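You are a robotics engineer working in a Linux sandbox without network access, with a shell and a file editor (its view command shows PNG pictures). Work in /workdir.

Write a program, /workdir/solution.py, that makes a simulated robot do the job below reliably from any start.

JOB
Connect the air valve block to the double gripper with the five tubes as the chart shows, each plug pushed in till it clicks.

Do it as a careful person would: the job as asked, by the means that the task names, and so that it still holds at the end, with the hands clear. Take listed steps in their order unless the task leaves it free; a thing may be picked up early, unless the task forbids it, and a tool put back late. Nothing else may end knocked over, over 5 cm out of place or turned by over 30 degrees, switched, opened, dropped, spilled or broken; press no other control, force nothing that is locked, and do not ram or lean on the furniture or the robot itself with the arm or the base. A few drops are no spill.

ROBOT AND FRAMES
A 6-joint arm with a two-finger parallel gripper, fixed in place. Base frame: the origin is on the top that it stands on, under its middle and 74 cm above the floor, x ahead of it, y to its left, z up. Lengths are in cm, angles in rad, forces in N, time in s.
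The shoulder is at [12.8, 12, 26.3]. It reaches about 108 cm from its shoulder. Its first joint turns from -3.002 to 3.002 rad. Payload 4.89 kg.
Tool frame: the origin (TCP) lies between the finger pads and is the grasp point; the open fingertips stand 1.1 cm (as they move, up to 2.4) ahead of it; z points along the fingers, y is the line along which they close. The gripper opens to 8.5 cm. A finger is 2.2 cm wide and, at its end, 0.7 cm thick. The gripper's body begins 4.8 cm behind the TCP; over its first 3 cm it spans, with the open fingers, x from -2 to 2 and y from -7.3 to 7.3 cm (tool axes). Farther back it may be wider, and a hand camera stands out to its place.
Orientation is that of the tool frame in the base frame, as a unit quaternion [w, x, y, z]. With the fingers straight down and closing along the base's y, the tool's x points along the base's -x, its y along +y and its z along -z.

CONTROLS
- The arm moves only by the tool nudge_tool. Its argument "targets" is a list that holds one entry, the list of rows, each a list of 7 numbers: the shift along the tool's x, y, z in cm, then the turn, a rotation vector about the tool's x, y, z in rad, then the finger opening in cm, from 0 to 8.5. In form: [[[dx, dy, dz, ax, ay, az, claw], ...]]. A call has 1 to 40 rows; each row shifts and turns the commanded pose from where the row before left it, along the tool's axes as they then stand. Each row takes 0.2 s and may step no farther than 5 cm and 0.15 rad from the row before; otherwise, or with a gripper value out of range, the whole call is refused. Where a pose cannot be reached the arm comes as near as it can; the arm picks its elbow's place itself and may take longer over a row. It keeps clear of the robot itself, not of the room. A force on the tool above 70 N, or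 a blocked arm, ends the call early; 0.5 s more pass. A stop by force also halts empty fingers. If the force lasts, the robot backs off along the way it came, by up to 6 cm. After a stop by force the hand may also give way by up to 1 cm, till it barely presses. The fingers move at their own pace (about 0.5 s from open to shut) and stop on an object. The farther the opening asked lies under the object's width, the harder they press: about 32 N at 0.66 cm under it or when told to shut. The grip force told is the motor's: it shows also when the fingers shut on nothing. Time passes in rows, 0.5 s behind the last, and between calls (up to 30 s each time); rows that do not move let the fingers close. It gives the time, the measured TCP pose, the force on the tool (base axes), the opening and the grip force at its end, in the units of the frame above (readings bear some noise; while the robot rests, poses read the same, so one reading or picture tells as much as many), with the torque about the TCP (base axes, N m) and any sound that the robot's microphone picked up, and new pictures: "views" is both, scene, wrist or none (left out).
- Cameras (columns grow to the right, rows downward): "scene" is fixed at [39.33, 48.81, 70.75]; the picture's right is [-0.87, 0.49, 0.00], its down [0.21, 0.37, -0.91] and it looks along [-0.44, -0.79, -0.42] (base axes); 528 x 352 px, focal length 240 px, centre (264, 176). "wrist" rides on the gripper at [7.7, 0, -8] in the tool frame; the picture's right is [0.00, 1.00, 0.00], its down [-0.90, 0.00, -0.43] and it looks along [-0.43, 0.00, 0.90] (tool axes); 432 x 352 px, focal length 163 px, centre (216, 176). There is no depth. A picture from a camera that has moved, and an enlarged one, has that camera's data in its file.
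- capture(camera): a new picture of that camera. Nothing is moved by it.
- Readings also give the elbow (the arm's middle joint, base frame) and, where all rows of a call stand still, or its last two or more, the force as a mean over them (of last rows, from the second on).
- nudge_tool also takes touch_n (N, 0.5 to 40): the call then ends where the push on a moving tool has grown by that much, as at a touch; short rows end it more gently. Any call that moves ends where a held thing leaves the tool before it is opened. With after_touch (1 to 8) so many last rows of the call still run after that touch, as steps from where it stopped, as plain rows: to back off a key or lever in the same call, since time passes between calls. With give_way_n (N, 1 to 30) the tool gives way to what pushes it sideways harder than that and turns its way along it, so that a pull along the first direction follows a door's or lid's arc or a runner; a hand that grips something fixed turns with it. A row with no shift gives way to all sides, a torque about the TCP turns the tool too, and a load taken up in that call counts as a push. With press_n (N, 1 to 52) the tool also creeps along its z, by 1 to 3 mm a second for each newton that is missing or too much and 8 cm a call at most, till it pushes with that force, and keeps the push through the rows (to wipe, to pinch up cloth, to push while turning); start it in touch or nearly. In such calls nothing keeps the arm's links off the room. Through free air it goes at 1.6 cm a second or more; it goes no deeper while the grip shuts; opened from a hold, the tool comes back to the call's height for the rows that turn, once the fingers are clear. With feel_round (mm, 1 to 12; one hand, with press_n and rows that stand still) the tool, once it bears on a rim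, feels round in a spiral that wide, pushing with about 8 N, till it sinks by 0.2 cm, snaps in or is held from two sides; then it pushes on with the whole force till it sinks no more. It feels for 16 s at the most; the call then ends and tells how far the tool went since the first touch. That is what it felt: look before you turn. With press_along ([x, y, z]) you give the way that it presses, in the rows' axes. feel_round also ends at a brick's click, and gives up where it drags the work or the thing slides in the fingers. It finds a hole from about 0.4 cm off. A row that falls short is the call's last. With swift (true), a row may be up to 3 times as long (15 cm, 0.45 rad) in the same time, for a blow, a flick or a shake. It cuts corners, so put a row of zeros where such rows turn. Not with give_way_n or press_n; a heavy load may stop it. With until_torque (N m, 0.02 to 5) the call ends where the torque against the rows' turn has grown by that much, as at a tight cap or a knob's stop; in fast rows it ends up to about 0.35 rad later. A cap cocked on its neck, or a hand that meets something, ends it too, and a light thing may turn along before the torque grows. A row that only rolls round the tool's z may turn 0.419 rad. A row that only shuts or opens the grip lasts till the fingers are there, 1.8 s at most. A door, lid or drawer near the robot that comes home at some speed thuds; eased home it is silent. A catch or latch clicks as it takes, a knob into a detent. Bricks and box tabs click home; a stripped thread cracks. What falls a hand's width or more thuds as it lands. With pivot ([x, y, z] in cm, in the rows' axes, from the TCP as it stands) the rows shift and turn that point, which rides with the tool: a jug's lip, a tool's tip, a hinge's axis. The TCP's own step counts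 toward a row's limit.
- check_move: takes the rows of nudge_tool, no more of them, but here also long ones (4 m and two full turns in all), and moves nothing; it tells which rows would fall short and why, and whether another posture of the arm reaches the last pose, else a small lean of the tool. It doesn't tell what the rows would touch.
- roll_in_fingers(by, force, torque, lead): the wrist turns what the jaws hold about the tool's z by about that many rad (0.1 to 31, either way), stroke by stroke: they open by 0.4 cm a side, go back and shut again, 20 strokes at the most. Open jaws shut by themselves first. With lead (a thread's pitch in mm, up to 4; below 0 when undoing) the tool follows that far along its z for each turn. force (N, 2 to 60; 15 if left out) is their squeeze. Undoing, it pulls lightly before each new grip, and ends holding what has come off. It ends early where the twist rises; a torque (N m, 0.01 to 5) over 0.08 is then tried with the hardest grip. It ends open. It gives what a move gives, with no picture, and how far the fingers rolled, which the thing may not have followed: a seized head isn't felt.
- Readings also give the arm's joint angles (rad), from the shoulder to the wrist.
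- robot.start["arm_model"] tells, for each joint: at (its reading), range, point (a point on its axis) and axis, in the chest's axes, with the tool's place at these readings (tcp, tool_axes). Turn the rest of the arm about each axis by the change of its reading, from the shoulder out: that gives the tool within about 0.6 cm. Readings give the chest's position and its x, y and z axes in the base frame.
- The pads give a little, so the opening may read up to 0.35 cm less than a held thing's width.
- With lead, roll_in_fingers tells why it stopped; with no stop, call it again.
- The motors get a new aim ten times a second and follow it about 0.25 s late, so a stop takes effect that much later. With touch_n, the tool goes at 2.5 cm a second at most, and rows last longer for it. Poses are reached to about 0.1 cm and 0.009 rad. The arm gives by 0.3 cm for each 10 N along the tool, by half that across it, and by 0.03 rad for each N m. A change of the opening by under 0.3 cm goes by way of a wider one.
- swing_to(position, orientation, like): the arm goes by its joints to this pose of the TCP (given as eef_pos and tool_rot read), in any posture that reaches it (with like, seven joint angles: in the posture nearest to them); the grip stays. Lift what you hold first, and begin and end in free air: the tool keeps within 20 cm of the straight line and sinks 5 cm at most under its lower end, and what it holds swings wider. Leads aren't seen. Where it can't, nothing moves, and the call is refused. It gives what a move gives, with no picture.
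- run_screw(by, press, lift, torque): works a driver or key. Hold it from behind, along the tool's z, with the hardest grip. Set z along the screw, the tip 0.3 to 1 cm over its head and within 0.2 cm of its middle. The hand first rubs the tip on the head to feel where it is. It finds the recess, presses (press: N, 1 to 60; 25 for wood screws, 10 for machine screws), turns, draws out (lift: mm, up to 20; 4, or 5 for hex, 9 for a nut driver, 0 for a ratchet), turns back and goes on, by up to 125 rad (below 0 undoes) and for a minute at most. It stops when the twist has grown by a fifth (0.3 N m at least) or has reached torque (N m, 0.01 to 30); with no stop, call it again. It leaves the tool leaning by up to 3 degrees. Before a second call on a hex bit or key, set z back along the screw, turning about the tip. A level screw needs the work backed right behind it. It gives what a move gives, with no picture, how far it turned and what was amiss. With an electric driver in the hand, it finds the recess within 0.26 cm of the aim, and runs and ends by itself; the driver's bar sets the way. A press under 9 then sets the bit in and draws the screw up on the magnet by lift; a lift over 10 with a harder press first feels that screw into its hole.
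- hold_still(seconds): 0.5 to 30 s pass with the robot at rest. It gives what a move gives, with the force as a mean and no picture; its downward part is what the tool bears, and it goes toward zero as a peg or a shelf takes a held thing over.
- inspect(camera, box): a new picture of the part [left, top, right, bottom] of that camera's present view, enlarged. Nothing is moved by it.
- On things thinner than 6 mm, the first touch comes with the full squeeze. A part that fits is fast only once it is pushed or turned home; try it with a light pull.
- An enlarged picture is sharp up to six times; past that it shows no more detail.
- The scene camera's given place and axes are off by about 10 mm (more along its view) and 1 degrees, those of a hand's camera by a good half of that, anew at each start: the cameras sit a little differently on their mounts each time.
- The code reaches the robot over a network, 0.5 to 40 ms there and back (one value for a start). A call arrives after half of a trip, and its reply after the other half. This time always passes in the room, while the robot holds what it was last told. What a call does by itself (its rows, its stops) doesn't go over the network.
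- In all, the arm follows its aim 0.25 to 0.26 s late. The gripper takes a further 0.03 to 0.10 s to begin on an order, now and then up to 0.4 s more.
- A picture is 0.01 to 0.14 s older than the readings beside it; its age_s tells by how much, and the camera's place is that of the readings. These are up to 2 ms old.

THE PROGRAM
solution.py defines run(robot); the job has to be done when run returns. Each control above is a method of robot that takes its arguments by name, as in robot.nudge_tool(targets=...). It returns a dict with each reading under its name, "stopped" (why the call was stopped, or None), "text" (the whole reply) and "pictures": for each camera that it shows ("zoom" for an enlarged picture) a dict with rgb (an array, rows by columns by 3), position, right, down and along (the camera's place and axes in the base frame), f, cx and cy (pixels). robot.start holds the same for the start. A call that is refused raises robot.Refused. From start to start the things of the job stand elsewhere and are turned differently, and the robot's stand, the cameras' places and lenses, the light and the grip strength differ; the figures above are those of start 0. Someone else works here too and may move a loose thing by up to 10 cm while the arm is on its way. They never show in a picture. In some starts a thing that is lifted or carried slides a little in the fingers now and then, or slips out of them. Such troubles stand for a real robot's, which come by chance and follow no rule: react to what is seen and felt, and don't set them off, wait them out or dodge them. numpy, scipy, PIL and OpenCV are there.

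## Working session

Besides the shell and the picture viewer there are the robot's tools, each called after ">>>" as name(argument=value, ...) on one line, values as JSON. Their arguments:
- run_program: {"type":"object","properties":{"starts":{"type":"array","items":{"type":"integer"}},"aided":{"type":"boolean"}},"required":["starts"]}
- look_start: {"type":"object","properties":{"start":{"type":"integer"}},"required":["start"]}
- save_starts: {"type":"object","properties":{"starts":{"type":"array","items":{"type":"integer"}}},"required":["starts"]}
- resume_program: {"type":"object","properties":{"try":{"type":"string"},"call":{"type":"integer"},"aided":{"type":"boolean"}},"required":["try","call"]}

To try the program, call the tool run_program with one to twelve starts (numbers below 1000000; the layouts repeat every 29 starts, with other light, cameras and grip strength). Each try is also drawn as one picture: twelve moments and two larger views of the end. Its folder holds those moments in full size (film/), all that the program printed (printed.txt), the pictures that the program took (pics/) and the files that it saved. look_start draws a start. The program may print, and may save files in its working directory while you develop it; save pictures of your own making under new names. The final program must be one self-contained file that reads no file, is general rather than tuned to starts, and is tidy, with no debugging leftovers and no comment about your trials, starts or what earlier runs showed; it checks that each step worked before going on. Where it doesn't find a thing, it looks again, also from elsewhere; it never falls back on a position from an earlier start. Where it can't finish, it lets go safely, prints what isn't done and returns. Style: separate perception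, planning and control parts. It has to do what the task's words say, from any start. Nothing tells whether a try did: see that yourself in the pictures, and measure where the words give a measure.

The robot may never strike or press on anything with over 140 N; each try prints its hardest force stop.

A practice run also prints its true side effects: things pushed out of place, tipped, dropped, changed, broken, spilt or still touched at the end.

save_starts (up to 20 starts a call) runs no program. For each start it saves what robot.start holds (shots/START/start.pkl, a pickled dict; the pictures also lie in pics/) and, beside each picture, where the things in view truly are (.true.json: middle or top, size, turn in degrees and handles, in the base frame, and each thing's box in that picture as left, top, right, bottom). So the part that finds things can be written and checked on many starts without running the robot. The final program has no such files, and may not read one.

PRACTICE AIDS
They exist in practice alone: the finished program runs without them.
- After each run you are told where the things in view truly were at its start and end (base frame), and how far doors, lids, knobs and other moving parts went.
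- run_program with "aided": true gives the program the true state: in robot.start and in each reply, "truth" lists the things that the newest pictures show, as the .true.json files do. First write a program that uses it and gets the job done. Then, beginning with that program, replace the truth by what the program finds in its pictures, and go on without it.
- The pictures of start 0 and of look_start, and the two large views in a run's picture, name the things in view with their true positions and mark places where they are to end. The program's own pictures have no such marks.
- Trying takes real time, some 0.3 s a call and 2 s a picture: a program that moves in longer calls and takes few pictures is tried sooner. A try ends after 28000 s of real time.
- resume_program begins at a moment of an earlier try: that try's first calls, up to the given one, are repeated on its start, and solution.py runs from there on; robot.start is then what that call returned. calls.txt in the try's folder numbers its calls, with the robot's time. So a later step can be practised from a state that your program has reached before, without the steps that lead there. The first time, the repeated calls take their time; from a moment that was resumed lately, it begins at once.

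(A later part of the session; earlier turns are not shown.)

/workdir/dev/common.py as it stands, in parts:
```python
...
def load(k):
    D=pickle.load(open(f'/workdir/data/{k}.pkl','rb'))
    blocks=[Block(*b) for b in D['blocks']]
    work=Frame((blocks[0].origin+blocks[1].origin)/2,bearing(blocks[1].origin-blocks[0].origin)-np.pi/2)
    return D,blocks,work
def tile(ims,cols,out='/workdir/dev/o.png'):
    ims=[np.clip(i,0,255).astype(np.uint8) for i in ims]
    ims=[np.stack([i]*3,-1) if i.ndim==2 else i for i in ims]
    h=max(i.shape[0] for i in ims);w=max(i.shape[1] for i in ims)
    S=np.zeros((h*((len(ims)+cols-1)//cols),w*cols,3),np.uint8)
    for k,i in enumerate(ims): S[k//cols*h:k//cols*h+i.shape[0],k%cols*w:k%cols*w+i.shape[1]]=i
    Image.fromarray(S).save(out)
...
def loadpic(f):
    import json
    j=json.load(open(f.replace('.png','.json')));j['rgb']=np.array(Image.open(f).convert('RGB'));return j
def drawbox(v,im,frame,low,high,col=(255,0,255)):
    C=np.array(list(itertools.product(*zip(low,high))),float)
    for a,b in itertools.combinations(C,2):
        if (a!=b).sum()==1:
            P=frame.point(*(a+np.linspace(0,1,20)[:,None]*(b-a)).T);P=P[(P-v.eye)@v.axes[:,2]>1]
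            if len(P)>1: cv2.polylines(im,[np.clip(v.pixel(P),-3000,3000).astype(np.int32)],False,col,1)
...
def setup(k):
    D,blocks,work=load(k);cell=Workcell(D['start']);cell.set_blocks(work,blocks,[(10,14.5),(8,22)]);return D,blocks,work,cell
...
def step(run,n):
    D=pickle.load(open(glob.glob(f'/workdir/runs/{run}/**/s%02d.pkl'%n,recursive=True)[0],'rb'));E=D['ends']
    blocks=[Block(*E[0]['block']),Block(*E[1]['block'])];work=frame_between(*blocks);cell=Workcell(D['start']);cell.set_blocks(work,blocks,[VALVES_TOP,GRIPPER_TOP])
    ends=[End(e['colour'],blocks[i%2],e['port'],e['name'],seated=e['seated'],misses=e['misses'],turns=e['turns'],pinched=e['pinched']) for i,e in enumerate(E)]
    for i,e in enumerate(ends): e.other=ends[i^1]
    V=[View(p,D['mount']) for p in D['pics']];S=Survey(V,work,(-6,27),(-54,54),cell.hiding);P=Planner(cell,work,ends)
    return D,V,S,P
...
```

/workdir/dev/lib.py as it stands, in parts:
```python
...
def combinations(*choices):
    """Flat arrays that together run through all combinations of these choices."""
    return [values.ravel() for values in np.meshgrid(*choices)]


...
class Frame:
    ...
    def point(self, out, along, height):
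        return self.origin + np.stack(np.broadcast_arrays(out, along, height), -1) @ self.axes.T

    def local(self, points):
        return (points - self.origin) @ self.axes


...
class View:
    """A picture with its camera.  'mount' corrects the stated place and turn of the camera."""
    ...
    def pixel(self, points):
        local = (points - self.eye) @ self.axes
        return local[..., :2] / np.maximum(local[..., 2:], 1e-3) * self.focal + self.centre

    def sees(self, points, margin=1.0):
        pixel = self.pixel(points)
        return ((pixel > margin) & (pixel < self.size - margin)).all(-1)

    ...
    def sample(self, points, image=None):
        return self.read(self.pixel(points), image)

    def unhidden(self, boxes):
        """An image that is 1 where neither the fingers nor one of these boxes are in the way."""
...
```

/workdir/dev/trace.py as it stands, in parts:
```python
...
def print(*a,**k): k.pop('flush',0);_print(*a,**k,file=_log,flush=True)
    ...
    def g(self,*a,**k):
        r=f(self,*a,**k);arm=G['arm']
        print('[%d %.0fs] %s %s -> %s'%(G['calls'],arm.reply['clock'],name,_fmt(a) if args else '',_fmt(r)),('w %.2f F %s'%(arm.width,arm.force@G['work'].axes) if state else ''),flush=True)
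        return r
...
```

```bash
cd /workdir && cat src/g_job.py; cat dev/trace.py dev/mk.sh dev/common.py dev/brief.py dev/steps.py dev/pics.py
```

```text
def frame_between(left, right):
    return Frame((left.origin + right.origin) / 2, bearing(right.origin - left.origin) - np.pi / 2)


class Scout:
    """Takes the camera to where it can see what is asked for."""

    def __init__(self, arm):
        self.arm, self.cell = arm, arm.cell
        self.work = None
        self.stations = [-32, 0, 32]

    def look_from_above(self, frame, out, along, height, reach):
        """A view of the table round a place, this far in 'out' and 'along'; None if the camera cannot get there."""
        target = frame.point(out, along, 0)
        for offset, turn in itertools.product(((0, 0), (5, 0), (5, -8 * np.sign(along))), (np.pi, np.pi / 2, -np.pi / 2)):
            if self.arm.aim(frame.point(out + offset[0], along + offset[1], height), target, facing=frame.angle + turn):
                return self.arm.look(frame.point(*combinations(out + np.array([-1, 1]) * reach[0], along + np.array([-1, 1]) * reach[1]), 0))
        return None

    def find_tubes(self):
        """Turns the hand on the spot till it sees the tubes.  Returns a guess of the work's frame."""
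        arm, base, views = self.arm, self.cell.kinematics.base, []
        self.cell.set_unexplored()
        place = arm.position + max(44 - arm.position[2], 0) * UP
        around = Frame(place * [1, 1, 0], 0.0)
        inward = -np.sign(wrap(bearing(place - base) + 0.6))
        for turn in np.array([1, -1, 0, 0.5, -0.5, 2]) * inward * np.pi / 2:
            facing = bearing(place - base) + turn
            if arm.travel(self.cell.kinematics.unwind([*place, facing + np.pi, 0, 0])):
                views += [arm.look(place + 30 * heading(facing + side) + np.outer([-25, -75], UP), 1.8) for side in (-0.6, 0.6)]
                guess = frame_from_tubes(Survey(views, around, (-75, 75), (-75, 75), [], scale=5), base)
                if guess:
                    views = [self.look_from_above(guess, 11, along, 48, (22, 28)) for along in (-18, 18)]
                    return frame_from_tubes(Survey(filter(None, views), guess, (-25, 45), (-60, 60), [], scale=6), base) or guess
        raise Failure("the tubes are not found")

    def find_blocks(self, guess):
        """The two blocks from left to right, roughly placed."""
        self.cell.set_guess(guess)
        blocks = []
        for along, out, height in (-15, 27, 25), (15, 27, 25), (0, 30, 28), (-28, 24, 27), (28, 24, 27), (-12, 22, 28), (12, 22, 28):
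            if self.arm.aim(guess.point(out, 0.7 * along, height), guess.point(0, along, PORT_HEIGHT), sides=(-1, 1)):
                view = self.arm.look(guess.point(0, [along - 19, along + 19], PORT_HEIGHT))
                for block in map(block_at, rows_of_ports(view, guess)):
                    if all(np.linalg.norm(block.origin - known.origin) > 1.5 * BLOCK_HALF for known in blocks):
                        blocks.append(block)
            if len(blocks) == 2:
                return sorted(blocks, key=lambda block: block.origin @ guess.along)
        raise Failure("the two blocks are not found")

    def measure_blocks(self, blocks):
        """Measures the blocks and the camera's mount from several sides.  Returns the valve block, then the gripper's."""
        self.cell.set_blocks(frame_between(*blocks), blocks, [ANY_TOP, ANY_TOP])
        pictures = []
        for offset in (0, 0, 0), (2, -3, 2), (3, 3, -1):
            for n, side, eye in (0, 1, (14, 7, 19)), (1, 1, (13, -8, 17)), (1, -1, (17, 4, 19)), (0, -1, (12, -3, 15)):
                block = blocks[n]
                if self.arm.aim(block.point(*np.add(eye, offset)), block.point(0, 0, PORT_HEIGHT), sides=(side,)):
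                    pictures.append(self.arm.look(block.point(0, *combinations((-11.5, 11.5), (2, 9)))).picture)
            fitted, mount, errors = adjust(pictures, blocks)
            ink = [lettering([View(picture, mount) for picture in pictures], block) for block in fitted]
            if sum(len(misfit) >= 8 and misfit.max() < 0.07 for misfit in errors) >= 4 and min(ink) < 0.1 < max(ink) - 0.05:
                self.arm.mount, self.work = mount, frame_between(*fitted)
                return fitted if ink[0] < ink[1] else fitted[::-1]
        raise Failure("the ports cannot be measured")

    def read_chart(self):
        """The colours of the valve block's ports and of the gripper's ports, once two views agree on them."""
        readings = []
        for eye, target in (-15, -18), (-8, -18), (-22, -18), (10, 15), (0, 15), (-25, -40), (-15, -40):
            if self.arm.aim(self.work.point(14, eye, 34), self.work.point(-25, target, 13)):
                view = self.arm.look(self.work.point(-25, *combinations((target - 28, target + 28), (-5, 27))))
                reading = read_chart(view, self.work)
                if reading and reading in readings:
                    return reading
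                readings.append(reading)
        raise Failure("the chart cannot be read")

    def explore(self):
        """Finds the blocks and reads the chart.  Returns the tubes' ends."""
        valves, gripper = self.measure_blocks(self.find_blocks(self.find_tubes()))
        self.cell.set_blocks(self.work, [valves, gripper], [VALVES_TOP, GRIPPER_TOP])
        valve_colours, gripper_colours = self.read_chart()
        ends = []
        for colour in COLOURS:
            first, second = valve_colours.index(colour), gripper_colours.index(colour)
            pair = (End(colour, valves, valves.ports()[first], f"port {first + 1} of the valve block"),
                    End(colour, gripper, gripper.ports()[second], f"port {second + 1} of the gripper"))
            pair[0].other, pair[1].other = pair[1], pair[0]
            ends += pair
        return ends

    def survey(self):
        """Maps the table in front of the blocks, beginning on the side where the hand is."""
        self.stations.sort(reverse=bool(self.work.local(self.arm.position)[1] > 0))
        views = [self.look_from_above(self.work, 11, along, 32, (15, 19)) for along in self.stations]
        return Survey(filter(None, views), self.work, (-6, 27), (-54, 54), self.cell.hiding)

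    def look_closely(self, end):
        """Measures an end's plug from nearby.  Returns a map of what lies round it."""
        out, along, _ = self.work.local(end.plug.centre)
        view = self.look_from_above(self.work, out, along, 20, (6, 7))
        if view is None:
            raise Failure(f"the {end.colour} plug cannot be looked at")
        survey = Survey([view], self.work, (out - 7, out + 7), (along - 7, along + 7), self.cell.hiding, scale=14)
        plugs = survey.plugs(end.colour)
        if not plugs:
            raise Failure(f"the {end.colour} plug is not where it was seen")
        plug = min(plugs, key=lambda plug: np.linalg.norm(plug.centre - end.plug.centre))
        end.plug, support = fit_plug(view, plug, [0.35 * plug.axis, 0.3 * plug.across], [0.2 * plug.across])
        if support < 0.3:
            raise Failure(f"the {end.colour} plug is not clearly seen")
        return survey


class Fitter:
    """Takes plugs and tubes in hand, lays them down and pushes plugs home."""

    def __init__(self, arm, scout, planner):
        self.arm, self.cell, self.scout, self.planner = arm, arm.cell, scout, planner

    def holds_plug(self):
        return self.arm.opening == 0 and abs(self.arm.width - 2 * BODY_RADIUS) < 0.3

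    def let_go(self, opening=2.4, height=5.0):
        """Opens the fingers a little and draws them out, back along their length and then up."""
        arm = self.arm
        self.cell.set_load()
        arm.grip(opening)
        back = shifted(arm.commanded, -2.5 * arm.axes[:, 2])
        arm.move(back, drawn_back(back, height), step=1.5)

    def close_on(self, pose, opening, above):
        """Comes down on a thing that lies on the table and shuts the fingers."""
        arm = self.arm
        arm.go(drawn_back(pose, 7), opening)
        if arm.lower(drawn_back(pose, above)) < 0.5:
            arm.settle(drawn_back(pose, above))
            if arm.lower(drawn_back(arm.commanded, -above)) < 0.3:
                arm.settle(pose)
                arm.grip(0)
                return
        arm.move(drawn_back(arm.commanded, 6), step=1.5)
        raise Failure("the fingers have met something on the way down")

    def take(self, end, grips):
        """Takes an end's plug and lifts it.  Returns the plug in the tool frame."""
        choice = self.planner.grasp(self.scout.look_closely(end), end, grips)
        if choice is None:
            raise Failure(f"the {end.colour} plug does not lie free")
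        grip, pose = choice
        self.close_on(pose, grip.opening, 1.8)
        if not self.holds_plug():
            self.let_go(grip.opening)
            raise Failure(f"the fingers have not shut on the {end.colour} plug")
        held = grip.held(end.colour)
        self.cell.set_load(held, end.anchor, TUBE_LENGTH + 3)
        return held

    def carry(self, goal, height):
        """Lifts what the fingers hold to a height, then takes it to a pose."""
        arm, options = self.arm, {"touch_n": 14} if self.cell.is_leashed() else {}
        rise = height + tip_reach(0) - arm.commanded[2]
        if rise > 0 and not arm.move(drawn_back(arm.commanded, rise), rest=1, **options):
            raise Failure("lifting was cut short: " + str(arm.reply["stopped"]))
        arm.go(goal, **options)

    def put_down(self, goal):
        """Lays what the fingers hold on the table at a pose, and lets go."""
        arm = self.arm
        self.cell.set_load()
        arm.lower(shifted(goal, 0.1 * UP), 5)
        self.let_go()

    def lay_aside(self, end, held, survey):
        goal = self.planner.laying_pose(survey, end, held, self.arm.commanded)
        self.carry(shifted(goal, 6 * UP), 6)
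        self.put_down(goal)

    def move(self, end, survey):
        """Lays an end's plug where it can be taken to its port."""
        self.lay_aside(end, self.take(end, MOVING_GRIPS), survey)

    def drag(self, end, survey):
        """Draws a plug that cannot be taken into the open, by its tube."""
        pose, point, lever = self.planner.pinch(survey, end)
        end.pinched.append(point)
        goal = self.planner.drag_goal(survey, end, pose, point, lever)
        self.close_on(pose, PINCH_OPENING, 1.8)
        self.cell.set_load(None, end.anchor, TUBE_LENGTH + 3 - np.linalg.norm(lever))
        if not 0.1 < self.arm.width < 1.0:
            self.let_go(PINCH_OPENING)
            raise Failure(f"the fingers have not shut on the {end.colour} tube")
        height = min(3 + 0.2 * np.linalg.norm(lever), 6)
        self.carry(shifted(goal, height * UP), height)
        self.put_down(goal)

    def connect(self, end, survey):
        """Takes an end's plug to its port and pushes it home."""
        held = self.take(end, DOCKING_GRIPS)
        self.carry(shifted(docking_pose(held, end, 3, self.arm.commanded), 4 * UP), 8)
        self.cell.set_load()
        if self.push_home(end, held):
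            end.seated = True
            self.let_go(2.5)
        else:
            self.arm.move(docking_pose(held, end, 3, self.arm.commanded), step=0.5)
            self.lay_aside(end, held, survey)
            raise Failure(f"the plug has not clicked into {end.name}")

    def gap(self, end, held):
        """How far the tip of the held plug is in front of its port."""
        return (held.in_base(self.arm.pose).tip - end.port) @ end.block.out

    def push_home(self, end, held):
        """Pushes the held plug into its port.  True once it has clicked and stands a light pull."""
        arm, out = self.arm, end.block.out
        ready = docking_pose(held, end, 0.7, arm.commanded)
        if not arm.move(docking_pose(held, end, 2.5, arm.commanded), ready, step=0.8, rest=2, touch_n=8):
            return False
        arm.settle(ready, 0.04)
        slack = arm.force @ out
        arm.shift(-1.5 * out, step=0.15, rest=2, touch_n=12)
        if self.gap(end, held) > -0.45:
            arm.feel_for_hole(held.axis, 0.6)
        clicked = arm.heard("snap", "click")
        while not clicked and self.holds_plug() and arm.force @ out - slack < 28 and self.gap(end, held) > -2.6:
            arm.shift(-0.25 * out, rest=2)
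            clicked = arm.heard("snap", "click")
        return clicked and self.stands_pull(end, held, slack)

    def stands_pull(self, end, held, slack):
        """Pulls lightly at a plug in its port, then eases off.  True if it has stayed."""
        arm, out, seated = self.arm, end.block.out, self.gap(end, held)
        while self.gap(end, held) < seated + 0.6:
            pull = slack - arm.force @ out
            if pull > 6.5:
                arm.shift(-pull / ARM_STIFFNESS * out, rest=1)
                return True
            arm.shift(max(8 - pull, 3) / ARM_STIFFNESS * out, rest=3)
        return False


class Job:
    """Works through the ends, one step after each survey of the table."""

    MOST_STEPS = 45

    def __init__(self, robot):
        self.arm = Arm(robot, Workcell(robot.start))
        self.scout = Scout(self.arm)
        self.ends = []

    def work(self):
        self.ends = self.scout.explore()
        planner = Planner(self.arm.cell, self.scout.work, self.ends)
        fitter = Fitter(self.arm, self.scout, planner)
        for _ in range(self.MOST_STEPS):
            survey = self.scout.survey()
            if all(end.seated for end in self.ends):
                return
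            planner.assign(survey)
            end, step = planner.choose(survey)
            end.turns += 1
            try:
                getattr(fitter, step)(end, survey)
                end.misses = 0
            except Failure as failure:
                print(f"Trying again: {failure}.")
                end.misses += 1
                if self.arm.opening == 0:
                    fitter.let_go()


def run(robot):
    job = Job(robot)
    try:
        job.work()
    except Failure as failure:
        print(f"Stopped: {failure}.")


# ---- development tracing
import functools,pickle,time,traceback
np.set_printoptions(precision=2,suppress=True,linewidth=200)
G={'calls':0,'pics':0}
_print=print;_log=open('trace.txt','w')
def print(*a,**k): k.pop('flush',0);_print(*a,**k,file=_log,flush=True)
Job.MOST_STEPS=22
def _fmt(v):
    w=G.get('work')
    if isinstance(v,End): return '%s%d'%(v.colour,v.name.endswith('gripper'))+(' @%s %.2f'%(w.local(v.plug.centre)[:2],wrap(bearing(v.plug.axis)-w.angle)) if v.plug and not v.seated else '')
    if isinstance(v,Grip): return 'G(%d %.2f %.1f %.2f %.1f)'%(v.side,v.rake,v.roll,v.depth,v.opening)
    if isinstance(v,np.ndarray) and v.shape==(6,) and w: return str(np.r_[w.local(v[:3]),v[3]-w.angle,v[4:]])
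    if isinstance(v,(tuple,list)) and len(v)<5: return ' '.join(_fmt(x) for x in v)
    if isinstance(v,(Survey,Plug,View,list)): return ''
    if isinstance(v,Frame): return '%s %.3f'%(v.origin[:2],v.angle)
    if isinstance(v,float): return '%.2f'%v
    return str(v)
def _wrap(cls,name,args=True,state=False):
    f=getattr(cls,name)
    @functools.wraps(f)
    def g(self,*a,**k):
        r=f(self,*a,**k);arm=G['arm']
        print('[%d %.0fs] %s %s -> %s'%(G['calls'],arm.reply['clock'],name,_fmt(a) if args else '',_fmt(r)),('w %.2f F %s'%(arm.width,arm.force@G['work'].axes) if state else ''),flush=True)
        return r
    setattr(cls,name,g)
class _Robot:
    def __init__(s,r): s.r=r;s.start=r.start;s.Refused=r.Refused
    def __getattr__(s,n):
        def f(**k):
            G['calls']+=1;r=getattr(s.r,n)(**k);G['pics']+=len(r.get('pictures') or {})
            if n=='nudge_tool':
                h=[l for l in r['text'].splitlines() if l.startswith('heard')]
                if r['stopped'] or h: print('     [%d]'%G['calls'],str(r['stopped'])[:90] if r['stopped'] else '',*h)
            return r
        return f
_ai=Arm.__init__
def _ainit(s,*a): _ai(s,*a);G['arm']=s
Arm.__init__=_ainit
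_pi=Planner.__init__
def _pinit(s,*a): _pi(s,*a);G['work']=s.work;G['planner']=s
Planner.__init__=_pinit
_si=Survey.__init__
def _sinit(s,views,*a,**k): s.views=list(views);_si(s,s.views,*a,**k)
Survey.__init__=_sinit
_ch=Planner.choose
def _choose(s,survey):
    G['n']=G.get('n',0)+1;st=G['arm'].robot.start
    pickle.dump(dict(pics=[v.picture for v in survey.views],mount=G['arm'].mount,ends=[dict(colour=e.colour,block=(e.block.origin,e.block.angle,e.block.port_height),port=e.port,name=e.name,seated=e.seated,misses=e.misses,turns=e.turns,pinched=e.pinched) for e in s.ends],start={k:v for k,v in st.items() if k!='truth'},call=G['calls'],pose=G['arm'].commanded),open('s%02d.pkl'%G['n'],'wb'))
    r=_ch(s,survey);print('== step',G['n'],'[%d %.0fs]'%(G['calls'],G['arm'].reply['clock']),_fmt(r),'| unseen',[_fmt(e) for e in s.ends if not e.seated and not e.plug],flush=True);return r
Planner.choose=_choose
_pg=Planner.grasp
def _grasp(s,survey,*a):
    r=_pg(s,survey,*a)
    if survey.scale>10: print('   grasp',_fmt(a[0]),_fmt(r))
    return r
Planner.grasp=_grasp
for c,n,a,st in ((Scout,'find_tubes',0,0),(Scout,'measure_blocks',0,0),(Scout,'read_chart',0,0),(Planner,'pinch',0,0),(Planner,'drag_goal',0,0),(Planner,'laying_pose',0,0),(Fitter,'close_on',0,1),(Fitter,'stands_pull',0,1),(Fitter,'push_home',0,1),(Arm,'feel_for_hole',0,1)): _wrap(c,n,a,st)
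_gap=Fitter.gap
def _g(s,*a):
    r=_gap(s,*a);t='(%.2f %.0fN)'%(r,s.arm.force@a[0].block.out)
    if G.get('last')!=t: print(t,end='')
    G['last']=t;return r
Fitter.gap=_g
_run=run
def run(robot):
    t=time.time()
    try: _run(_Robot(robot))
    except Exception: _print(traceback.format_exc()[-700:]);print(traceback.format_exc())
    p=G.get('planner');_print('END seated',p and sum(e.seated for e in p.ends),'steps',G.get('n'),'calls',G['calls'],'pics',G['pics'],'clock',G['arm'].reply['clock'],'real %.0f'%(time.time()-t))
#!/bin/sh
cd /workdir; cat src/*.py > dev/lib.py; cat dev/lib.py $1 > solution.py; python3 -m py_compile solution.py
import sys,pickle,time,glob;sys.path.insert(0,'/workdir/dev')
from lib import *
from PIL import Image
np.set_printoptions(precision=2,suppress=True,linewidth=200)
def load(k):
    D=pickle.load(open(f'/workdir/data/{k}.pkl','rb'))
    blocks=[Block(*b) for b in D['blocks']]
    work=Frame((blocks[0].origin+blocks[1].origin)/2,bearing(blocks[1].origin-blocks[0].origin)-np.pi/2)
    return D,blocks,work
def tile(ims,cols,out='/workdir/dev/o.png'):
    ims=[np.clip(i,0,255).astype(np.uint8) for i in ims]
    ims=[np.stack([i]*3,-1) if i.ndim==2 else i for i in ims]
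    h=max(i.shape[0] for i in ims);w=max(i.shape[1] for i in ims)
    S=np.zeros((h*((len(ims)+cols-1)//cols),w*cols,3),np.uint8)
    for k,i in enumerate(ims): S[k//cols*h:k//cols*h+i.shape[0],k%cols*w:k%cols*w+i.shape[1]]=i
    Image.fromarray(S).save(out)
def draw(view,plug,im=None,col=(0,255,255)):
    im=view.rgb.copy() if im is None else im
    F=plug_axes(plug.centre,plug.axis,view.eye);P,_=plug_outline(F@(view.eye-plug.centre))
    for u in view.pixel(plug.centre+P@F): cv2.circle(im,tuple(int(q) for q in np.round((u-.5)*4)),4,col,-1,shift=2)
    return im
def loadpic(f):
    import json
    j=json.load(open(f.replace('.png','.json')));j['rgb']=np.array(Image.open(f).convert('RGB'));return j
def drawbox(v,im,frame,low,high,col=(255,0,255)):
    C=np.array(list(itertools.product(*zip(low,high))),float)
    for a,b in itertools.combinations(C,2):
        if (a!=b).sum()==1:
            P=frame.point(*(a+np.linspace(0,1,20)[:,None]*(b-a)).T);P=P[(P-v.eye)@v.axes[:,2]>1]
            if len(P)>1: cv2.polylines(im,[np.clip(v.pixel(P),-3000,3000).astype(np.int32)],False,col,1)
def why(cell,pose,opening):
    poses=np.atleast_2d(pose);j,slack,links,lr=cell.kinematics.solve(poses);sp=hand_spheres(opening)
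    hand=poses[:,None,:3]+np.einsum("nij,kj->nki",tool_axes(poses),sp[:,:3])
    h=(cell.distance(hand)-sp[:,3])[0];l=(cell.distance(links[:,7:])-lr[7:])[0]-1
    return 'margin %.2f hand %.2f@%s link %.2f@%d slack %.2f q %s'%(cell.margin(pose,opening)[0],h.min(),sp[h.argmin()],l.min(),l.argmin()+7,slack[0],j[0])
def setup(k):
    D,blocks,work=load(k);cell=Workcell(D['start']);cell.set_blocks(work,blocks,[(10,14.5),(8,22)]);return D,blocks,work,cell
CHART={'blue':(0,1),'red':(1,0),'green':(2,4),'yellow':(3,2),'black':(4,3)}
def mkends(blocks):
    ends=[]
    for c,ns in CHART.items():
        pair=[End(c,b,b.ports()[n],f'{c}{k}') for k,(b,n) in enumerate(zip(blocks,ns))];pair[0].other,pair[1].other=pair[1],pair[0];ends+=pair
    return ends
PAL=dict(red=(255,0,0),green=(0,200,0),blue=(0,80,255),yellow=(255,255,0),black=(0,0,0))
def paint(S):
    M=np.where(S.seen[...,None],np.where(S.inland[...,None]>0,200,140),100)*np.ones(3)
    for c in COLOURS: M=M+(np.array(PAL[c])-M)*S.shares[c][...,None]
    return M.astype(np.uint8).copy()
def arrow(M,S,a,b,col=(255,0,255),w=2):
    r,q=S.cells(np.array([a,b]));cv2.arrowedLine(M,(q[0],r[0]),(q[1],r[1]),col,w)

def step(run,n):
    D=pickle.load(open(glob.glob(f'/workdir/runs/{run}/**/s%02d.pkl'%n,recursive=True)[0],'rb'));E=D['ends']
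    blocks=[Block(*E[0]['block']),Block(*E[1]['block'])];work=frame_between(*blocks);cell=Workcell(D['start']);cell.set_blocks(work,blocks,[VALVES_TOP,GRIPPER_TOP])
    ends=[End(e['colour'],blocks[i%2],e['port'],e['name'],seated=e['seated'],misses=e['misses'],turns=e['turns'],pinched=e['pinched']) for i,e in enumerate(E)]
    for i,e in enumerate(ends): e.other=ends[i^1]
    V=[View(p,D['mount']) for p in D['pics']];S=Survey(V,work,(-6,27),(-54,54),cell.hiding);P=Planner(cell,work,ends)
    return D,V,S,P
def ortho(V,work,sc=7,outs=(-6,30)):
    g=work.point(*np.meshgrid(np.arange(*outs,1/sc),np.arange(-54,54,1/sc),indexing='ij'),.4);im=np.zeros((*g.shape[:2],3));near=np.full(g.shape[:2],1e9)
    for v in V:
        d=np.where(v.sees(g)&(v.sample(g,v.unhidden([]))>.99),np.linalg.norm(g-v.eye,axis=2),1e10);b=d<near;im[b]=v.sample(g)[b];near[b]=d[b]
    return im.astype(np.uint8)
import sys,re,glob
for run in sys.argv[1:]:
    print('#####',run)
    t=open(glob.glob(f'/workdir/runs/{run}/**/trace.txt',recursive=True)[0]).read()
    for part in t.split('== step ')[1:]:
        L=part.splitlines();h=re.sub(r' \| unseen \[\]','',L[0]);h=re.sub(r'\[(\d+) \d+s\]',r'[\1]',h);x=[]
        for l in L[1:]:
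            if 'Trying again' in l or 'Stopped' in l or 'Not ' in l: x.append('!'+l.split(': ',1)[1][:60])
            elif 'stopped' in l or 'ended' in l: x.append('{'+re.sub(r'\s+',' ',l)[-200:][:75]+'}')
            elif 'thud' in l: x.append('THUD')
            elif 'feel_for' in l: x.append('feel')
            elif 'laying_pose' in l or 'drag_goal' in l: x.append('to'+str([round(float(v)) for v in re.findall(r'-?\d+\.\d*',l.split('->')[1])[:2]]))
            elif '] pinch' in l: x.append('at'+str([round(float(v)) for v in re.findall(r'-?\d+\.\d*',l.split('->')[1])[:2]]))
        print(re.sub(r'\s+',' ',h),*x)
from common import *
run=sys.argv[1];ns=[int(a) for a in sys.argv[2:]] or range(1,len(glob.glob(f'/workdir/runs/{run}/**/s[0-9]*.pkl',recursive=True))+1)
ims=[]
for n in ns:
    D=pickle.load(open(glob.glob(f'/workdir/runs/{run}/**/s%02d.pkl'%n,recursive=True)[0],'rb'));E=D['ends']
    B=[Block(*E[i]['block']) for i in (0,1)];B.sort(key=lambda b:b.origin@B[0].along if 0 else b.origin@heading(E[0]['block'][1]+np.pi/2));work=frame_between(*B);im=ortho([View(p,D['mount']) for p in D['pics']],work,7 if len(ns)>4 else 13)
    cv2.putText(im,str(n),(5,20),0,.7,(255,0,255),2);ims.append(im)
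tile(ims,2 if len(ns)>4 else 1)
from common import *
F=sorted(glob.glob(f'/workdir/runs/{sys.argv[1]}/pics/*zoom.png'));lo,hi=int(sys.argv[2]),int(sys.argv[3]);ims=[]
for f in F:
    n=int(f.split('/')[-1].split('_')[0])
    if lo<=n<=hi: im=np.array(Image.open(f).convert('RGB'));cv2.putText(im,str(n),(5,20),0,.7,(255,0,255),2);ims.append(im)
tile(ims,min(len(ims),4))
```

```bash
cd /workdir && ls runs | tail -20; ls runs/015_start0 runs/015_start0/film | head -60; python3 dev/brief.py 015_start0 015_start1 015_start16; nproc
```

```text
010_start16
010_start17
010_start18
010_start19
011_start4
012_start3
013_start4
014_start4
015_start0
015_start1
015_start12
015_start13
015_start16
015_start17
015_start18
015_start2
015_start5
015_start6
015_start7
015_start9
runs/015_start0:
calls.txt
film
film.png
pics
printed.txt
s01.pkl
s02.pkl
s03.pkl
s04.pkl
s05.pkl
s06.pkl
s07.pkl
s08.pkl
s09.pkl
s10.pkl
s11.pkl
s12.pkl
s13.pkl
s14.pkl
s15.pkl
s16.pkl
s17.pkl
s18.pkl
s19.pkl
s20.pkl
s21.pkl
s22.pkl
solution.py
trace.txt

runs/015_start0/film:
00_0s.png
01_46s.png
02_108s.png
03_143s.png
04_193s.png
05_239s.png
06_353s.png
07_441s.png
08_547s.png
09_673s.png
10_932s.png
11_1037s.png
##### 015_start0
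1 [31] yellow0 @[ 1.59 -23.53] -1.75 drag at[7, 21] to[17, 21] !the fingers have not shut on the yellow tube.
2 [49] black1 @[ 3.87 27.79] 1.57 move to[10, 30]
3 [69] green1 @[10.31 24.07] 1.57 connect !the green plug does not lie free.
4 [77] red0 @[ 15.66 -26.1 ] -1.57 connect
5 [111] yellow0 @[ 1.69 -23.53] -1.75 drag at[7, 24] to[18, 24]
6 [130] yellow0 @[ 1.89 -20.51] -1.92 drag at[18, 14] to[19, 19]
7 [149] black0 @[ 2.88 -27. ] -1.75 drag at[4, -21] to[11, -21] { [151] stopped in row 9: the force on the tool changed by as much as was as} !the fingers have met something on the way down.
8 [158] yellow0 @[ 4.02 -15.81] -2.09 drag at[18, 12] to[17, 16]
9 [178] yellow0 @[ 7.34 -12.44] -2.09 move to[8, -27] { [192] stopped in row 16: the force on the tool changed by as much as was a}
10 [200] black0 @[ 3.48 -25.95] -1.92 move to[6, -32]
11 [221] black1 @[ 9.32 26.5 ] 1.57 drag at[10, 22] to[17, 25] { [225] stopped in row 5: the force on the tool changed by as much as was as} !the fingers have met something on the way down.
12 [232] black1 @[ 9.22 26.45] 1.57 drag at[10, 19] to[16, 24] { [236] stopped in row 6: the force on the tool changed by as much as was as} !the fingers have met something on the way down.
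13 [243] yellow0 @[ 7.74 -27.89] -1.75 connect { [261] stopped in row 10: the force on the tool changed by as much as was a} {(-0.11 2N) [262] stopped in row 3: it sank and bears again, or is held from} feel to[12, -26] !the plug has not clicked into port 4 of the valve block.
14 [279] black1 @[ 9.22 26.55] 1.57 drag at[11, 16] to[16, 20]
15 [300] green1 @[ 8.83 23.82] 1.75 connect { [308] stopped in row 6: the arm was blocked (forearm on something outside)} !the fingers have met something on the way down.
16 [315] yellow0 @[ 11.31 -22.79] -1.75 connect
17 [343] green1 @[ 8.83 23.58] 1.75 move to[18, 25]
18 [365] green1 @[17.35 25.66] 1.57 connect
19 [396] blue1 @[20.12 29.87] 1.57 connect
20 [429] blue0 @[ 20.32 -30.07] -2.09 connect
21 [463] red1 @[13.98 33.09] 1.75 connect
22 [497] yellow1 @[11.6 39.48] 1.92 connect
##### 015_start1
1 [31] green0 @[ 3.17 -23.37] -1.57 drag at[9, 5] to[18, 5]
2 [47] blue1 @[12.99 26.44] 1.92 drag at[18, -5] to[18, -9]
3 [67] green0 @[ 1.73 -19.65] -2.09 drag at[12, -9] to[19, -9]
4 [83] yellow0 @[ 7.63 -18.26] -1.40 drag at[7, -14] to[18, -17]
5 [101] yellow0 @[ 18.34 -21.49] -1.40 connect
6 [131] blue1 @[13.68 21.19] 1.92 connect THUD { [147] stopped in row 9: the force on the tool changed by as much as was as} {(-0.04 1N) [148] stopped in row 3: it sank and bears again, or is held from} feel
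7 [163] black1 @[ 2.37 10.7 ] 1.05 drag | unseen ['green0', 'green1'] at[10, -14] to[17, -14]
8 [178] black1 @[2.08 9.91] 0.87 drag | unseen ['green0', 'green1'] at[13, -22] to[17, -22]
9 [196] black1 @[2.67 9.72] 0.87 drag | unseen ['green0', 'green1'] at[2, 6] to[9, 1]
10 [212] black0 @[ 10.75 -24.16] -2.62 connect | unseen ['green0', 'green1']
11 [242] red0 @[ 14.77 -25.9 ] -1.57 connect | unseen ['green0', 'green1']
12 [274] black1 @[9.31 5.35] 0.70 move | unseen ['green0', 'green1'] { [280] stopped in row 6: the arm was blocked (forearm on something outside)} !the fingers have met something on the way down.
13 [287] black1 @[9.27 5.35] 0.70 move | unseen ['green0', 'green1'] !the fingers have met something on the way down.
14 [300] black1 @[9.36 5.4 ] 0.70 move | unseen ['green0', 'green1'] { [306] stopped in row 6: the arm was blocked (forearm on something outside)} !the fingers have met something on the way down.
15 [313] black1 @[9.27 5.35] 0.70 drag | unseen ['green0', 'green1'] at[9, 1] to[9, -5]
16 [334] black1 @[ 9.17 -0.45] 1.05 connect | unseen ['green0', 'green1']
17 [365] red1 @[19.03 33.09] 1.57 connect | unseen ['green0', 'green1']
18 [395] blue0 @[ 17.64 -36.56] -1.57 connect | unseen ['green0', 'green1']
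19 [426] yellow1 @[ 9.02 38.69] 1.57 connect | unseen ['green0', 'green1']
20 [459] green1 drag | unseen ['green0', 'green1'] !the green tube is not seen.
21 [465] green0 drag | unseen ['green0', 'green1'] !the green tube is not seen.
22 [471] green1 drag | unseen ['green0', 'green1'] !the green tube is not seen.
##### 015_start16
1 [31] blue1 @[ 1.09 16.71] 1.57 drag at[0, 1] !there is no way to draw the blue tube clear.
2 [37] yellow0 @[ 7.73 -19.8 ] -1.57 connect !the yellow plug does not lie free.
3 [45] green1 @[12.09 25.41] 1.57 connect !the fingers have met something on the way down.
4 [58] blue1 @[ 1.04 16.99] 1.57 drag at[5, -30] to[17, -30]
5 [77] blue1 @[ 1.53 13.09] 1.92 drag at[4, 6] to[16, 0]
6 [95] blue1 @[11.3 5.95] 2.27 connect { [113] stopped in row 11: the force on the tool changed by as much as was a} {(-0.31 -1N) [114] stopped in row 3: it sank and bears again, or is held fro} feel
7 [129] yellow0 @[ 7.63 -19.8 ] -1.57 move to[6, -31]
8 [149] red0 @[ 14.37 -27.09] -1.57 connect
9 [181] green1 @[11.99 25.41] 1.57 connect { [187] stopped in row 6: the arm was blocked (forearm on something outside)} !the fingers have met something on the way down.
10 [194] green1 @[11.99 25.41] 1.57 move to[13, 31]
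11 [211] green0 @[ 10.21 -27.83] -1.75 drag at[11, -23] to[15, -23]
12 [231] green0 @[ 15.76 -27.88] -1.40 connect
13 [266] black0 @[ 8.43 -28.92] -1.40 connect
14 [296] yellow1 @[ 9.12 28.98] 1.57 connect
15 [325] black1 @[ 6.44 31.61] 1.57 connect
16 [357] red1 @[16.65 32.95] 1.57 connect
17 [390] blue0 @[ 19.23 -41.12] -1.57 connect !there is no free way for the arm.
18 [398] yellow0 @[ 5.45 -31.45] -1.57 connect
19 [432] green1 @[11.89 35.18] 1.92 connect !a move was cut short: out of reach.
20 [441] blue0 @[ 19.23 -41.12] -1.57 connect !there is no free way for the arm.
21 [449] green1 @[11.9 35.18] 1.92 connect
22 [479] blue0 @[ 19.23 -41.12] -1.57 move !there is no free way for the arm.
2
```

```bash
cd /workdir && python3 dev/steps.py 015_start1 1 2 3 4 5 6 7 8
```

```text
(no output)
```

View /workdir/dev/o.png

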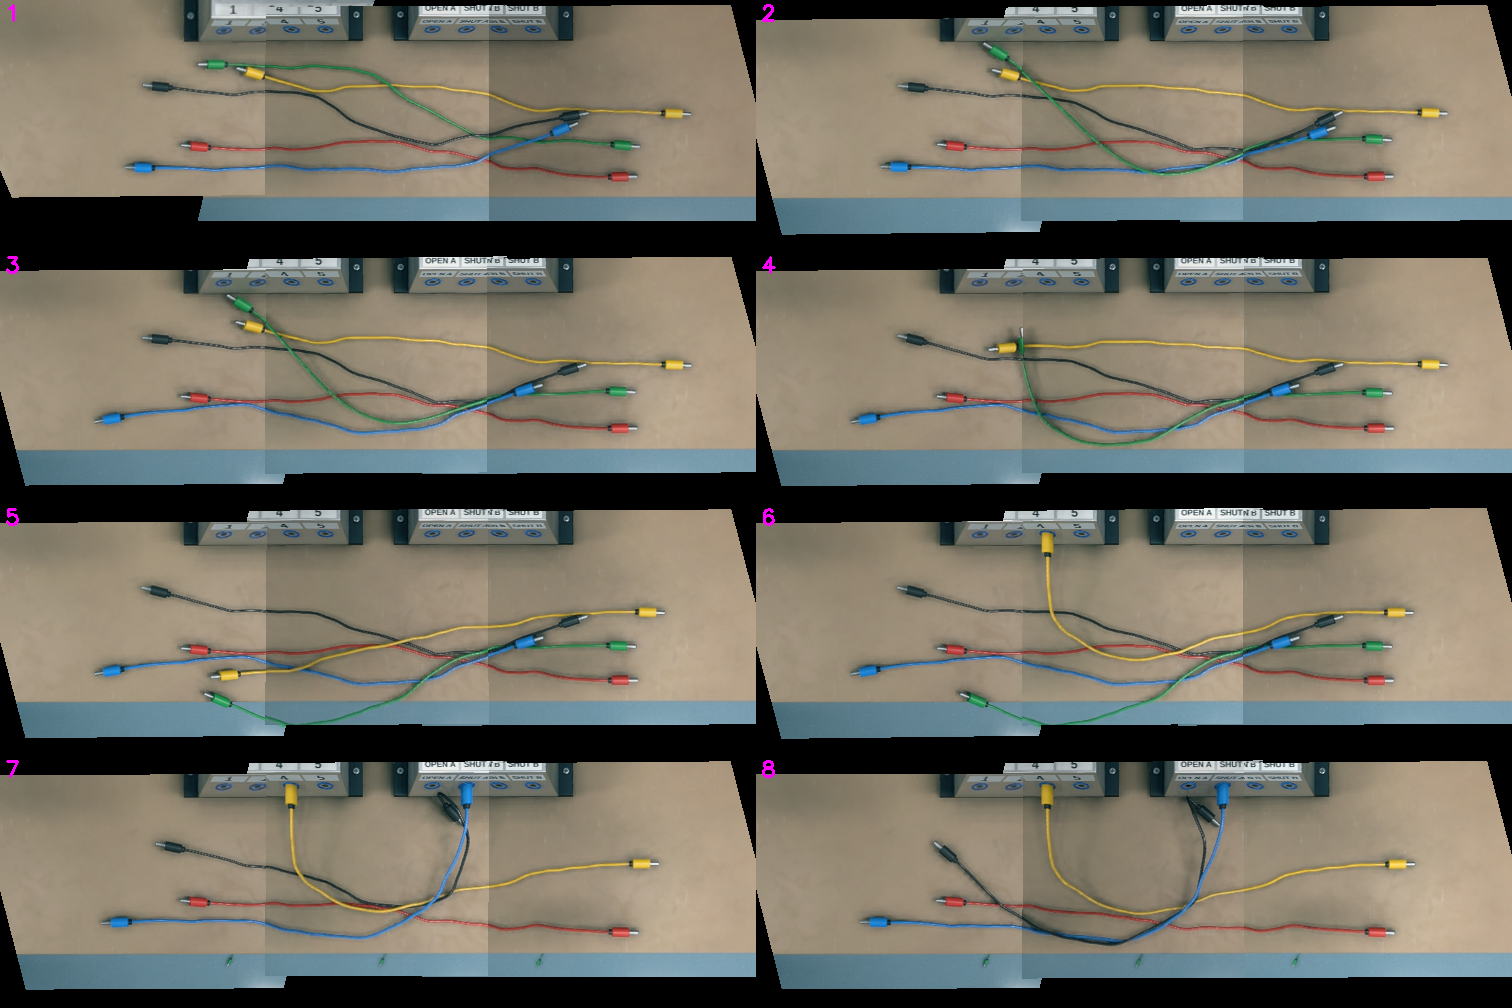

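```bash
cd /workdir && cat dev/t17.py dev/t24.py; cat > dev/t26.py <<'E'
from common import *
D,blocks,work,cell=setup(0)
k=cell.kinematics;print(k.limits,k.sides,k.upper,k.fore,k.hand,k.wrist,k.base)
print(D.keys())
E
cd dev; python3 t26.py
```

```text
from common import *
ims=[]
for k in range(20):
    D,blocks,work,cell=setup(k);t=time.time()
    S=Survey([View(p,D['mount']) for p in D['top']],work,(-6,27),(-52,52),cell.hiding);M=paint(S)
    ends=mkends(blocks);P=Planner(cell,work,ends);P.assign(S);out=[]
    for e in ends:
        if e.plug and P.grasp(S,e,DOCKING_GRIPS): continue
        g=e.plug and P.grasp(S,e,MOVING_GRIPS)
        try:
            if g:
                goal=P.laying_pose(S,e,g[0].held(e.colour),g[1]);q=g[0].held(e.colour).in_base(goal);arrow(M,S,e.plug.centre,q.centre,(0,255,255),1);arrow(M,S,q.centre,q.tip+q.axis);out.append(e.name+':m(%.1f,%.2f)'%(g[0].roll,g[0].depth))
            else:
                a,p,l=P.pinch(S,e);b=P.drag_goal(S,e,a,p,l);arrow(M,S,p,b[:3],(255,255,255));arrow(M,S,p,p+l,(255,128,0),1);out.append(e.name+':DRAG%.0f(%.2f,%.1f)'%(np.linalg.norm(l),a[4],cell.margin(a,2)[0]))
        except Failure as f: out.append(e.name+':'+str(f))
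    e,m=P.choose(S)
    print(k,'%.1f'%(time.time()-t),' '.join(out),'->',e.name,m);ims.append(cv2.resize(M,None,fx=.7,fy=.7,interpolation=cv2.INTER_AREA))
tile([ims[i] for i in (0,1,5,6,7,9,13,16,17,18)],2)
from common import *
import re
rows=[]
for run in sorted(glob.glob('/workdir/runs/015_start*'))+['/workdir/runs/014_start4']:
    f=glob.glob(run+'/**/trace.txt',recursive=True) or [run+'/printed.txt'];t=open(f[0]).read()
    if '== step' not in t: continue
    D=pickle.load(open(glob.glob(run+'/**/s01.pkl',recursive=True)[0],'rb'));E=D['ends']
    blocks=[Block(*E[0]['block']),Block(*E[1]['block'])][::-1 if '014' in run else 1];work=frame_between(*blocks);cell=Workcell(D['start']);cell.set_blocks(work,blocks,[VALVES_TOP,GRIPPER_TOP])
    for part in t.split('== step ')[1:]:
        m=re.search(r'(grasp .*G\(.*\)|pinch  ->) \[([^\]]*)\]',part)
        if not m: continue
        v=np.array(m.group(2).split(),float);pose=np.r_[work.point(*v[:3]),v[3]+work.angle,v[4:]]
        j,sl,L,R=cell.kinematics.solve(pose[None]);g=blocks[1];L=L[0]
        tips=np.array([g.point(o,s*a,z) for o in (-3.4,-5.0) for s in (1,-1) for a,z in ((5.8,21.7),(7.5,20.8))])
        ac=unit(L[20]-L[17]);fa=unit(L[16]-L[7]);d=tips-L[16];s=d@ac;u=d@fa;rad=np.linalg.norm(d-np.outer(s,ac),axis=1);i=np.argmin(np.linalg.norm(d,axis=1))
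        bad='BLOCK' if 'blocked' in part.split('close_on')[0] else 'met' if 'have met' in part and 'changed by' not in part else ''
        ax=np.linalg.norm(d-np.outer(np.minimum(u,0),fa),axis=1)
        if rad[i]<7.2 or ax.min()<7.5 or bad: rows.append((round(ax.min(),1),bad,run[-2:],part[:2],'s %.1f u %.1f rad %.1f'%(s[i],u[i],rad[i]),'minrad %.1f at s %.1f'%(rad.min(),s[rad.argmin()]),re.findall(r'row \d+: the arm was blocked[^;]*',part)[:1]))
last=None
for r in sorted(rows,key=lambda r:r[0]):
    if r[4]!=last: print(*r)
    last=r[4]
[[-2.97  2.97]
 [-1.66  1.95]
 [ 0.03  2.86]
 [-1.15  4.76]
 [-2.97  2.97]
 [-3.05  3.05]] (np.float64(13.803747803734002), np.float64(0.702343702343), np.float64(13.394704394691)) 42.505043177492375 39.19875767530694 24.210869000869007 9.998448000858998 [ 5.88  0.01 26.31]
dict_keys(['start', 'scene', 'search', 'cal', 'chart', 'top', 'guess', 'blocks', 'mount', 'truth'])
```

```bash
cd /workdir && cat > dev/t26.py <<'E'
from common import *
ims=[]
for k in (2,7):
    D,blocks,work,cell=setup(k);g=blocks[1]
    for p in D['chart']+D['cal']+D['search']:
        v=View(p,D['mount']);C=g.point(*combinations([-6,-2],[-9,9],[10,23]))
        if v.sees(C).all() and (v.sample(C[None],v.unhidden([]))>.9).all():
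            px=v.pixel(C);lo=np.maximum(px.min(0)-10,0).astype(int);hi=(px.max(0)+10).astype(int);s=480/(hi-lo).max()
            if s>4.5: continue
            q=dict(p);q['rgb']=cv2.resize(p['rgb'][lo[1]:hi[1],lo[0]:hi[0]],None,fx=s,fy=s,interpolation=cv2.INTER_CUBIC);q['f']=p['f']*s;q['cx']=(p['cx']-lo[0])*s;q['cy']=(p['cy']-lo[1])*s
            w=View(q,D['mount']);im=q['rgb'].copy()
            for sg in (1,-1): drawbox(w,im,g,(-5.2,sg*4.8,17),(-3.2,sg*8,21.8))
            drawbox(w,im,g,(-6.2,-6.5,8.2),(-2.35,6.5,19),(0,255,255));ims.append(im);print(k,g.local(v.eye),s)
tile(ims[:6],3)
E
cd dev; python3 t26.py
```

```text
Traceback (most recent call last):
  File "/workdir/dev/t26.py", line 14, in <module>
    tile(ims[:6],3)
    ~~~~^^^^^^^^^^^
  File "/workdir/dev/common.py", line 13, in tile
    h=max(i.shape[0] for i in ims);w=max(i.shape[1] for i in ims)
ValueError: max() iterable argument is empty
```

View /workdir/dev/o.png

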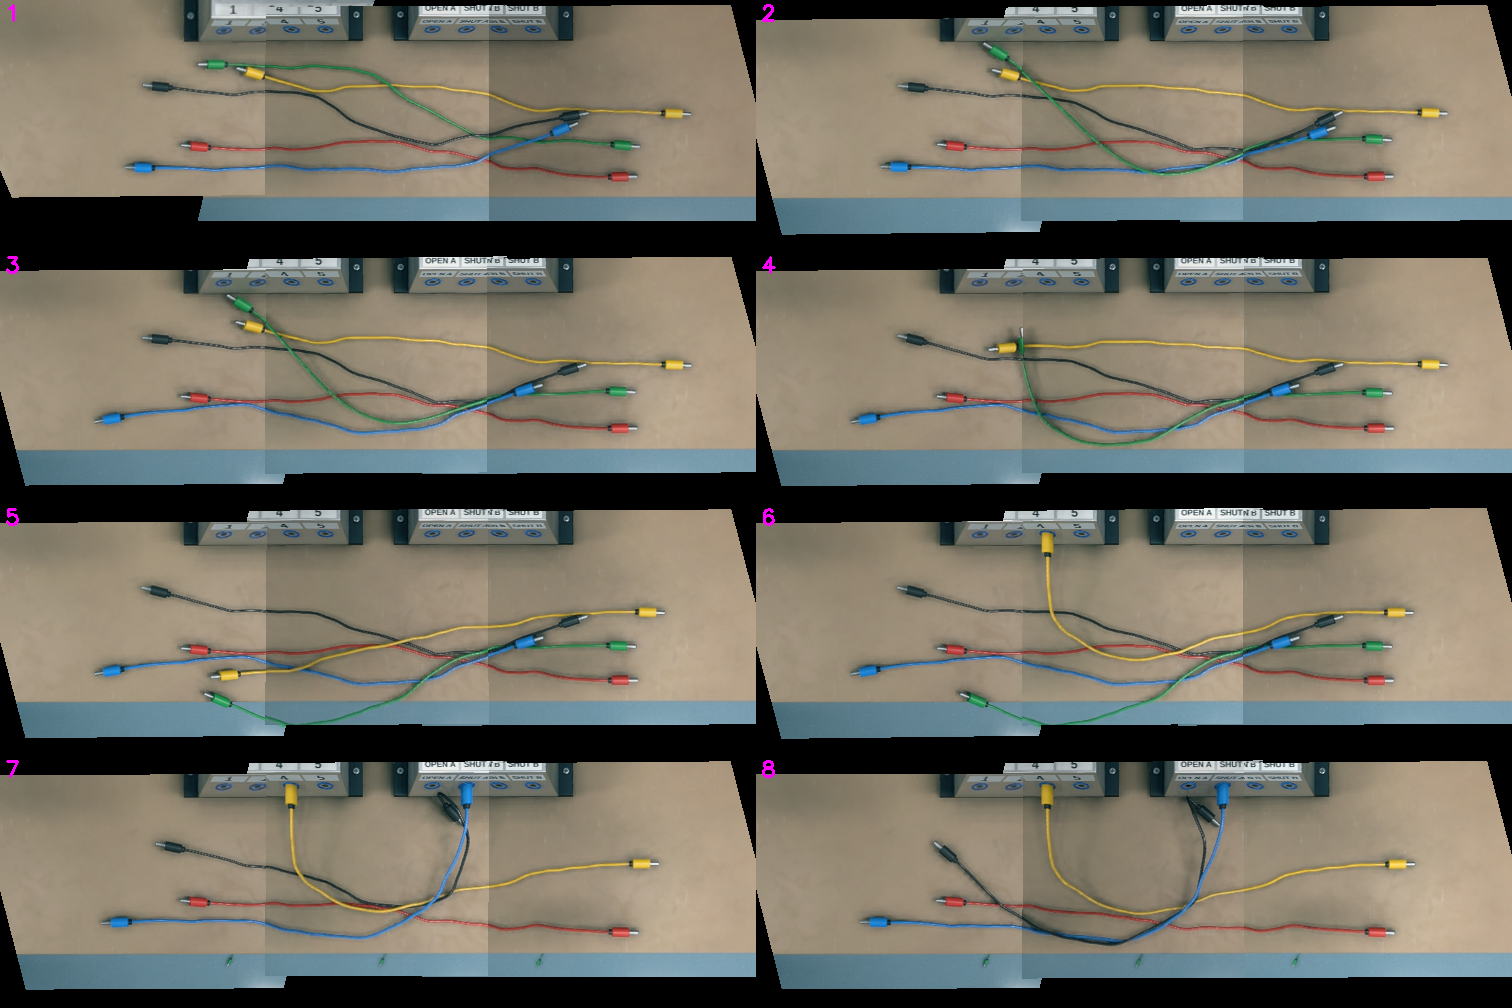

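```bash
cd /workdir && cat > dev/t26.py <<'E'
from common import *
import json
ims=[];cand=[]
for run in ('015_start0','015_start2','015_start7','015_start9','015_start17'):
    D,V,S,P=step(run,1);g=P.ends[1].block
    for f in sorted(glob.glob(f'/workdir/runs/{run}/pics/*.json'))[:40]:
        p=json.load(open(f));p['rgb']=np.zeros((352,528 if 'scene' in f else 432,3));v=View(p,None if 'scene' in f else D['mount']);C=g.point(*combinations([-6,-2],[-9,9],[12,23]))
        if v.sees(C).all() and 'scene' not in f: cand.append((np.linalg.norm(v.eye-C.mean(0))/p['f'],f,g,D['mount']))
cand.sort(key=lambda c:c[0])
for _,f,g,m in cand[:4]:
    p=loadpic(f.replace('.json','.png'));v=View(p,m);C=g.point(*combinations([-6,-2],[-9,9],[10,23]))
    px=v.pixel(C);lo=np.maximum(px.min(0)-10,0).astype(int);hi=(px.max(0)+10).astype(int);s=420/(hi-lo).max()
    q=dict(p);q['rgb']=cv2.resize(p['rgb'][lo[1]:hi[1],lo[0]:hi[0]],None,fx=s,fy=s,interpolation=cv2.INTER_CUBIC);q['f']=p['f']*s;q['cx']=(p['cx']-lo[0])*s;q['cy']=(p['cy']-lo[1])*s
    w=View(q,m);im=q['rgb'].copy()
    for sg in (1,-1): drawbox(w,im,g,(-5.2,sg*4.8,17),(-3.2,sg*8,21.8))
    drawbox(w,im,g,(-6.2,-6.5,8.2),(-2.35,6.5,19),(0,255,255));ims.append(im);print(f[-40:],g.local(v.eye),s)
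tile(ims[:6],2)
E
cd dev; python3 t26.py
```

```text
rkdir/runs/015_start9/pics/003_zoom.json [ 5.85 -0.8  50.73] 2.0588235294117645
kdir/runs/015_start9/pics/000_wrist.json [-7.86 -4.01 41.14] 2.1989528795811517
kdir/runs/015_start17/pics/016_zoom.json [-20.72 -23.94  52.57] 2.1538461538461537
dir/runs/015_start17/pics/000_wrist.json [-34.2  -17.71  43.1 ] 3.2061068702290076
```

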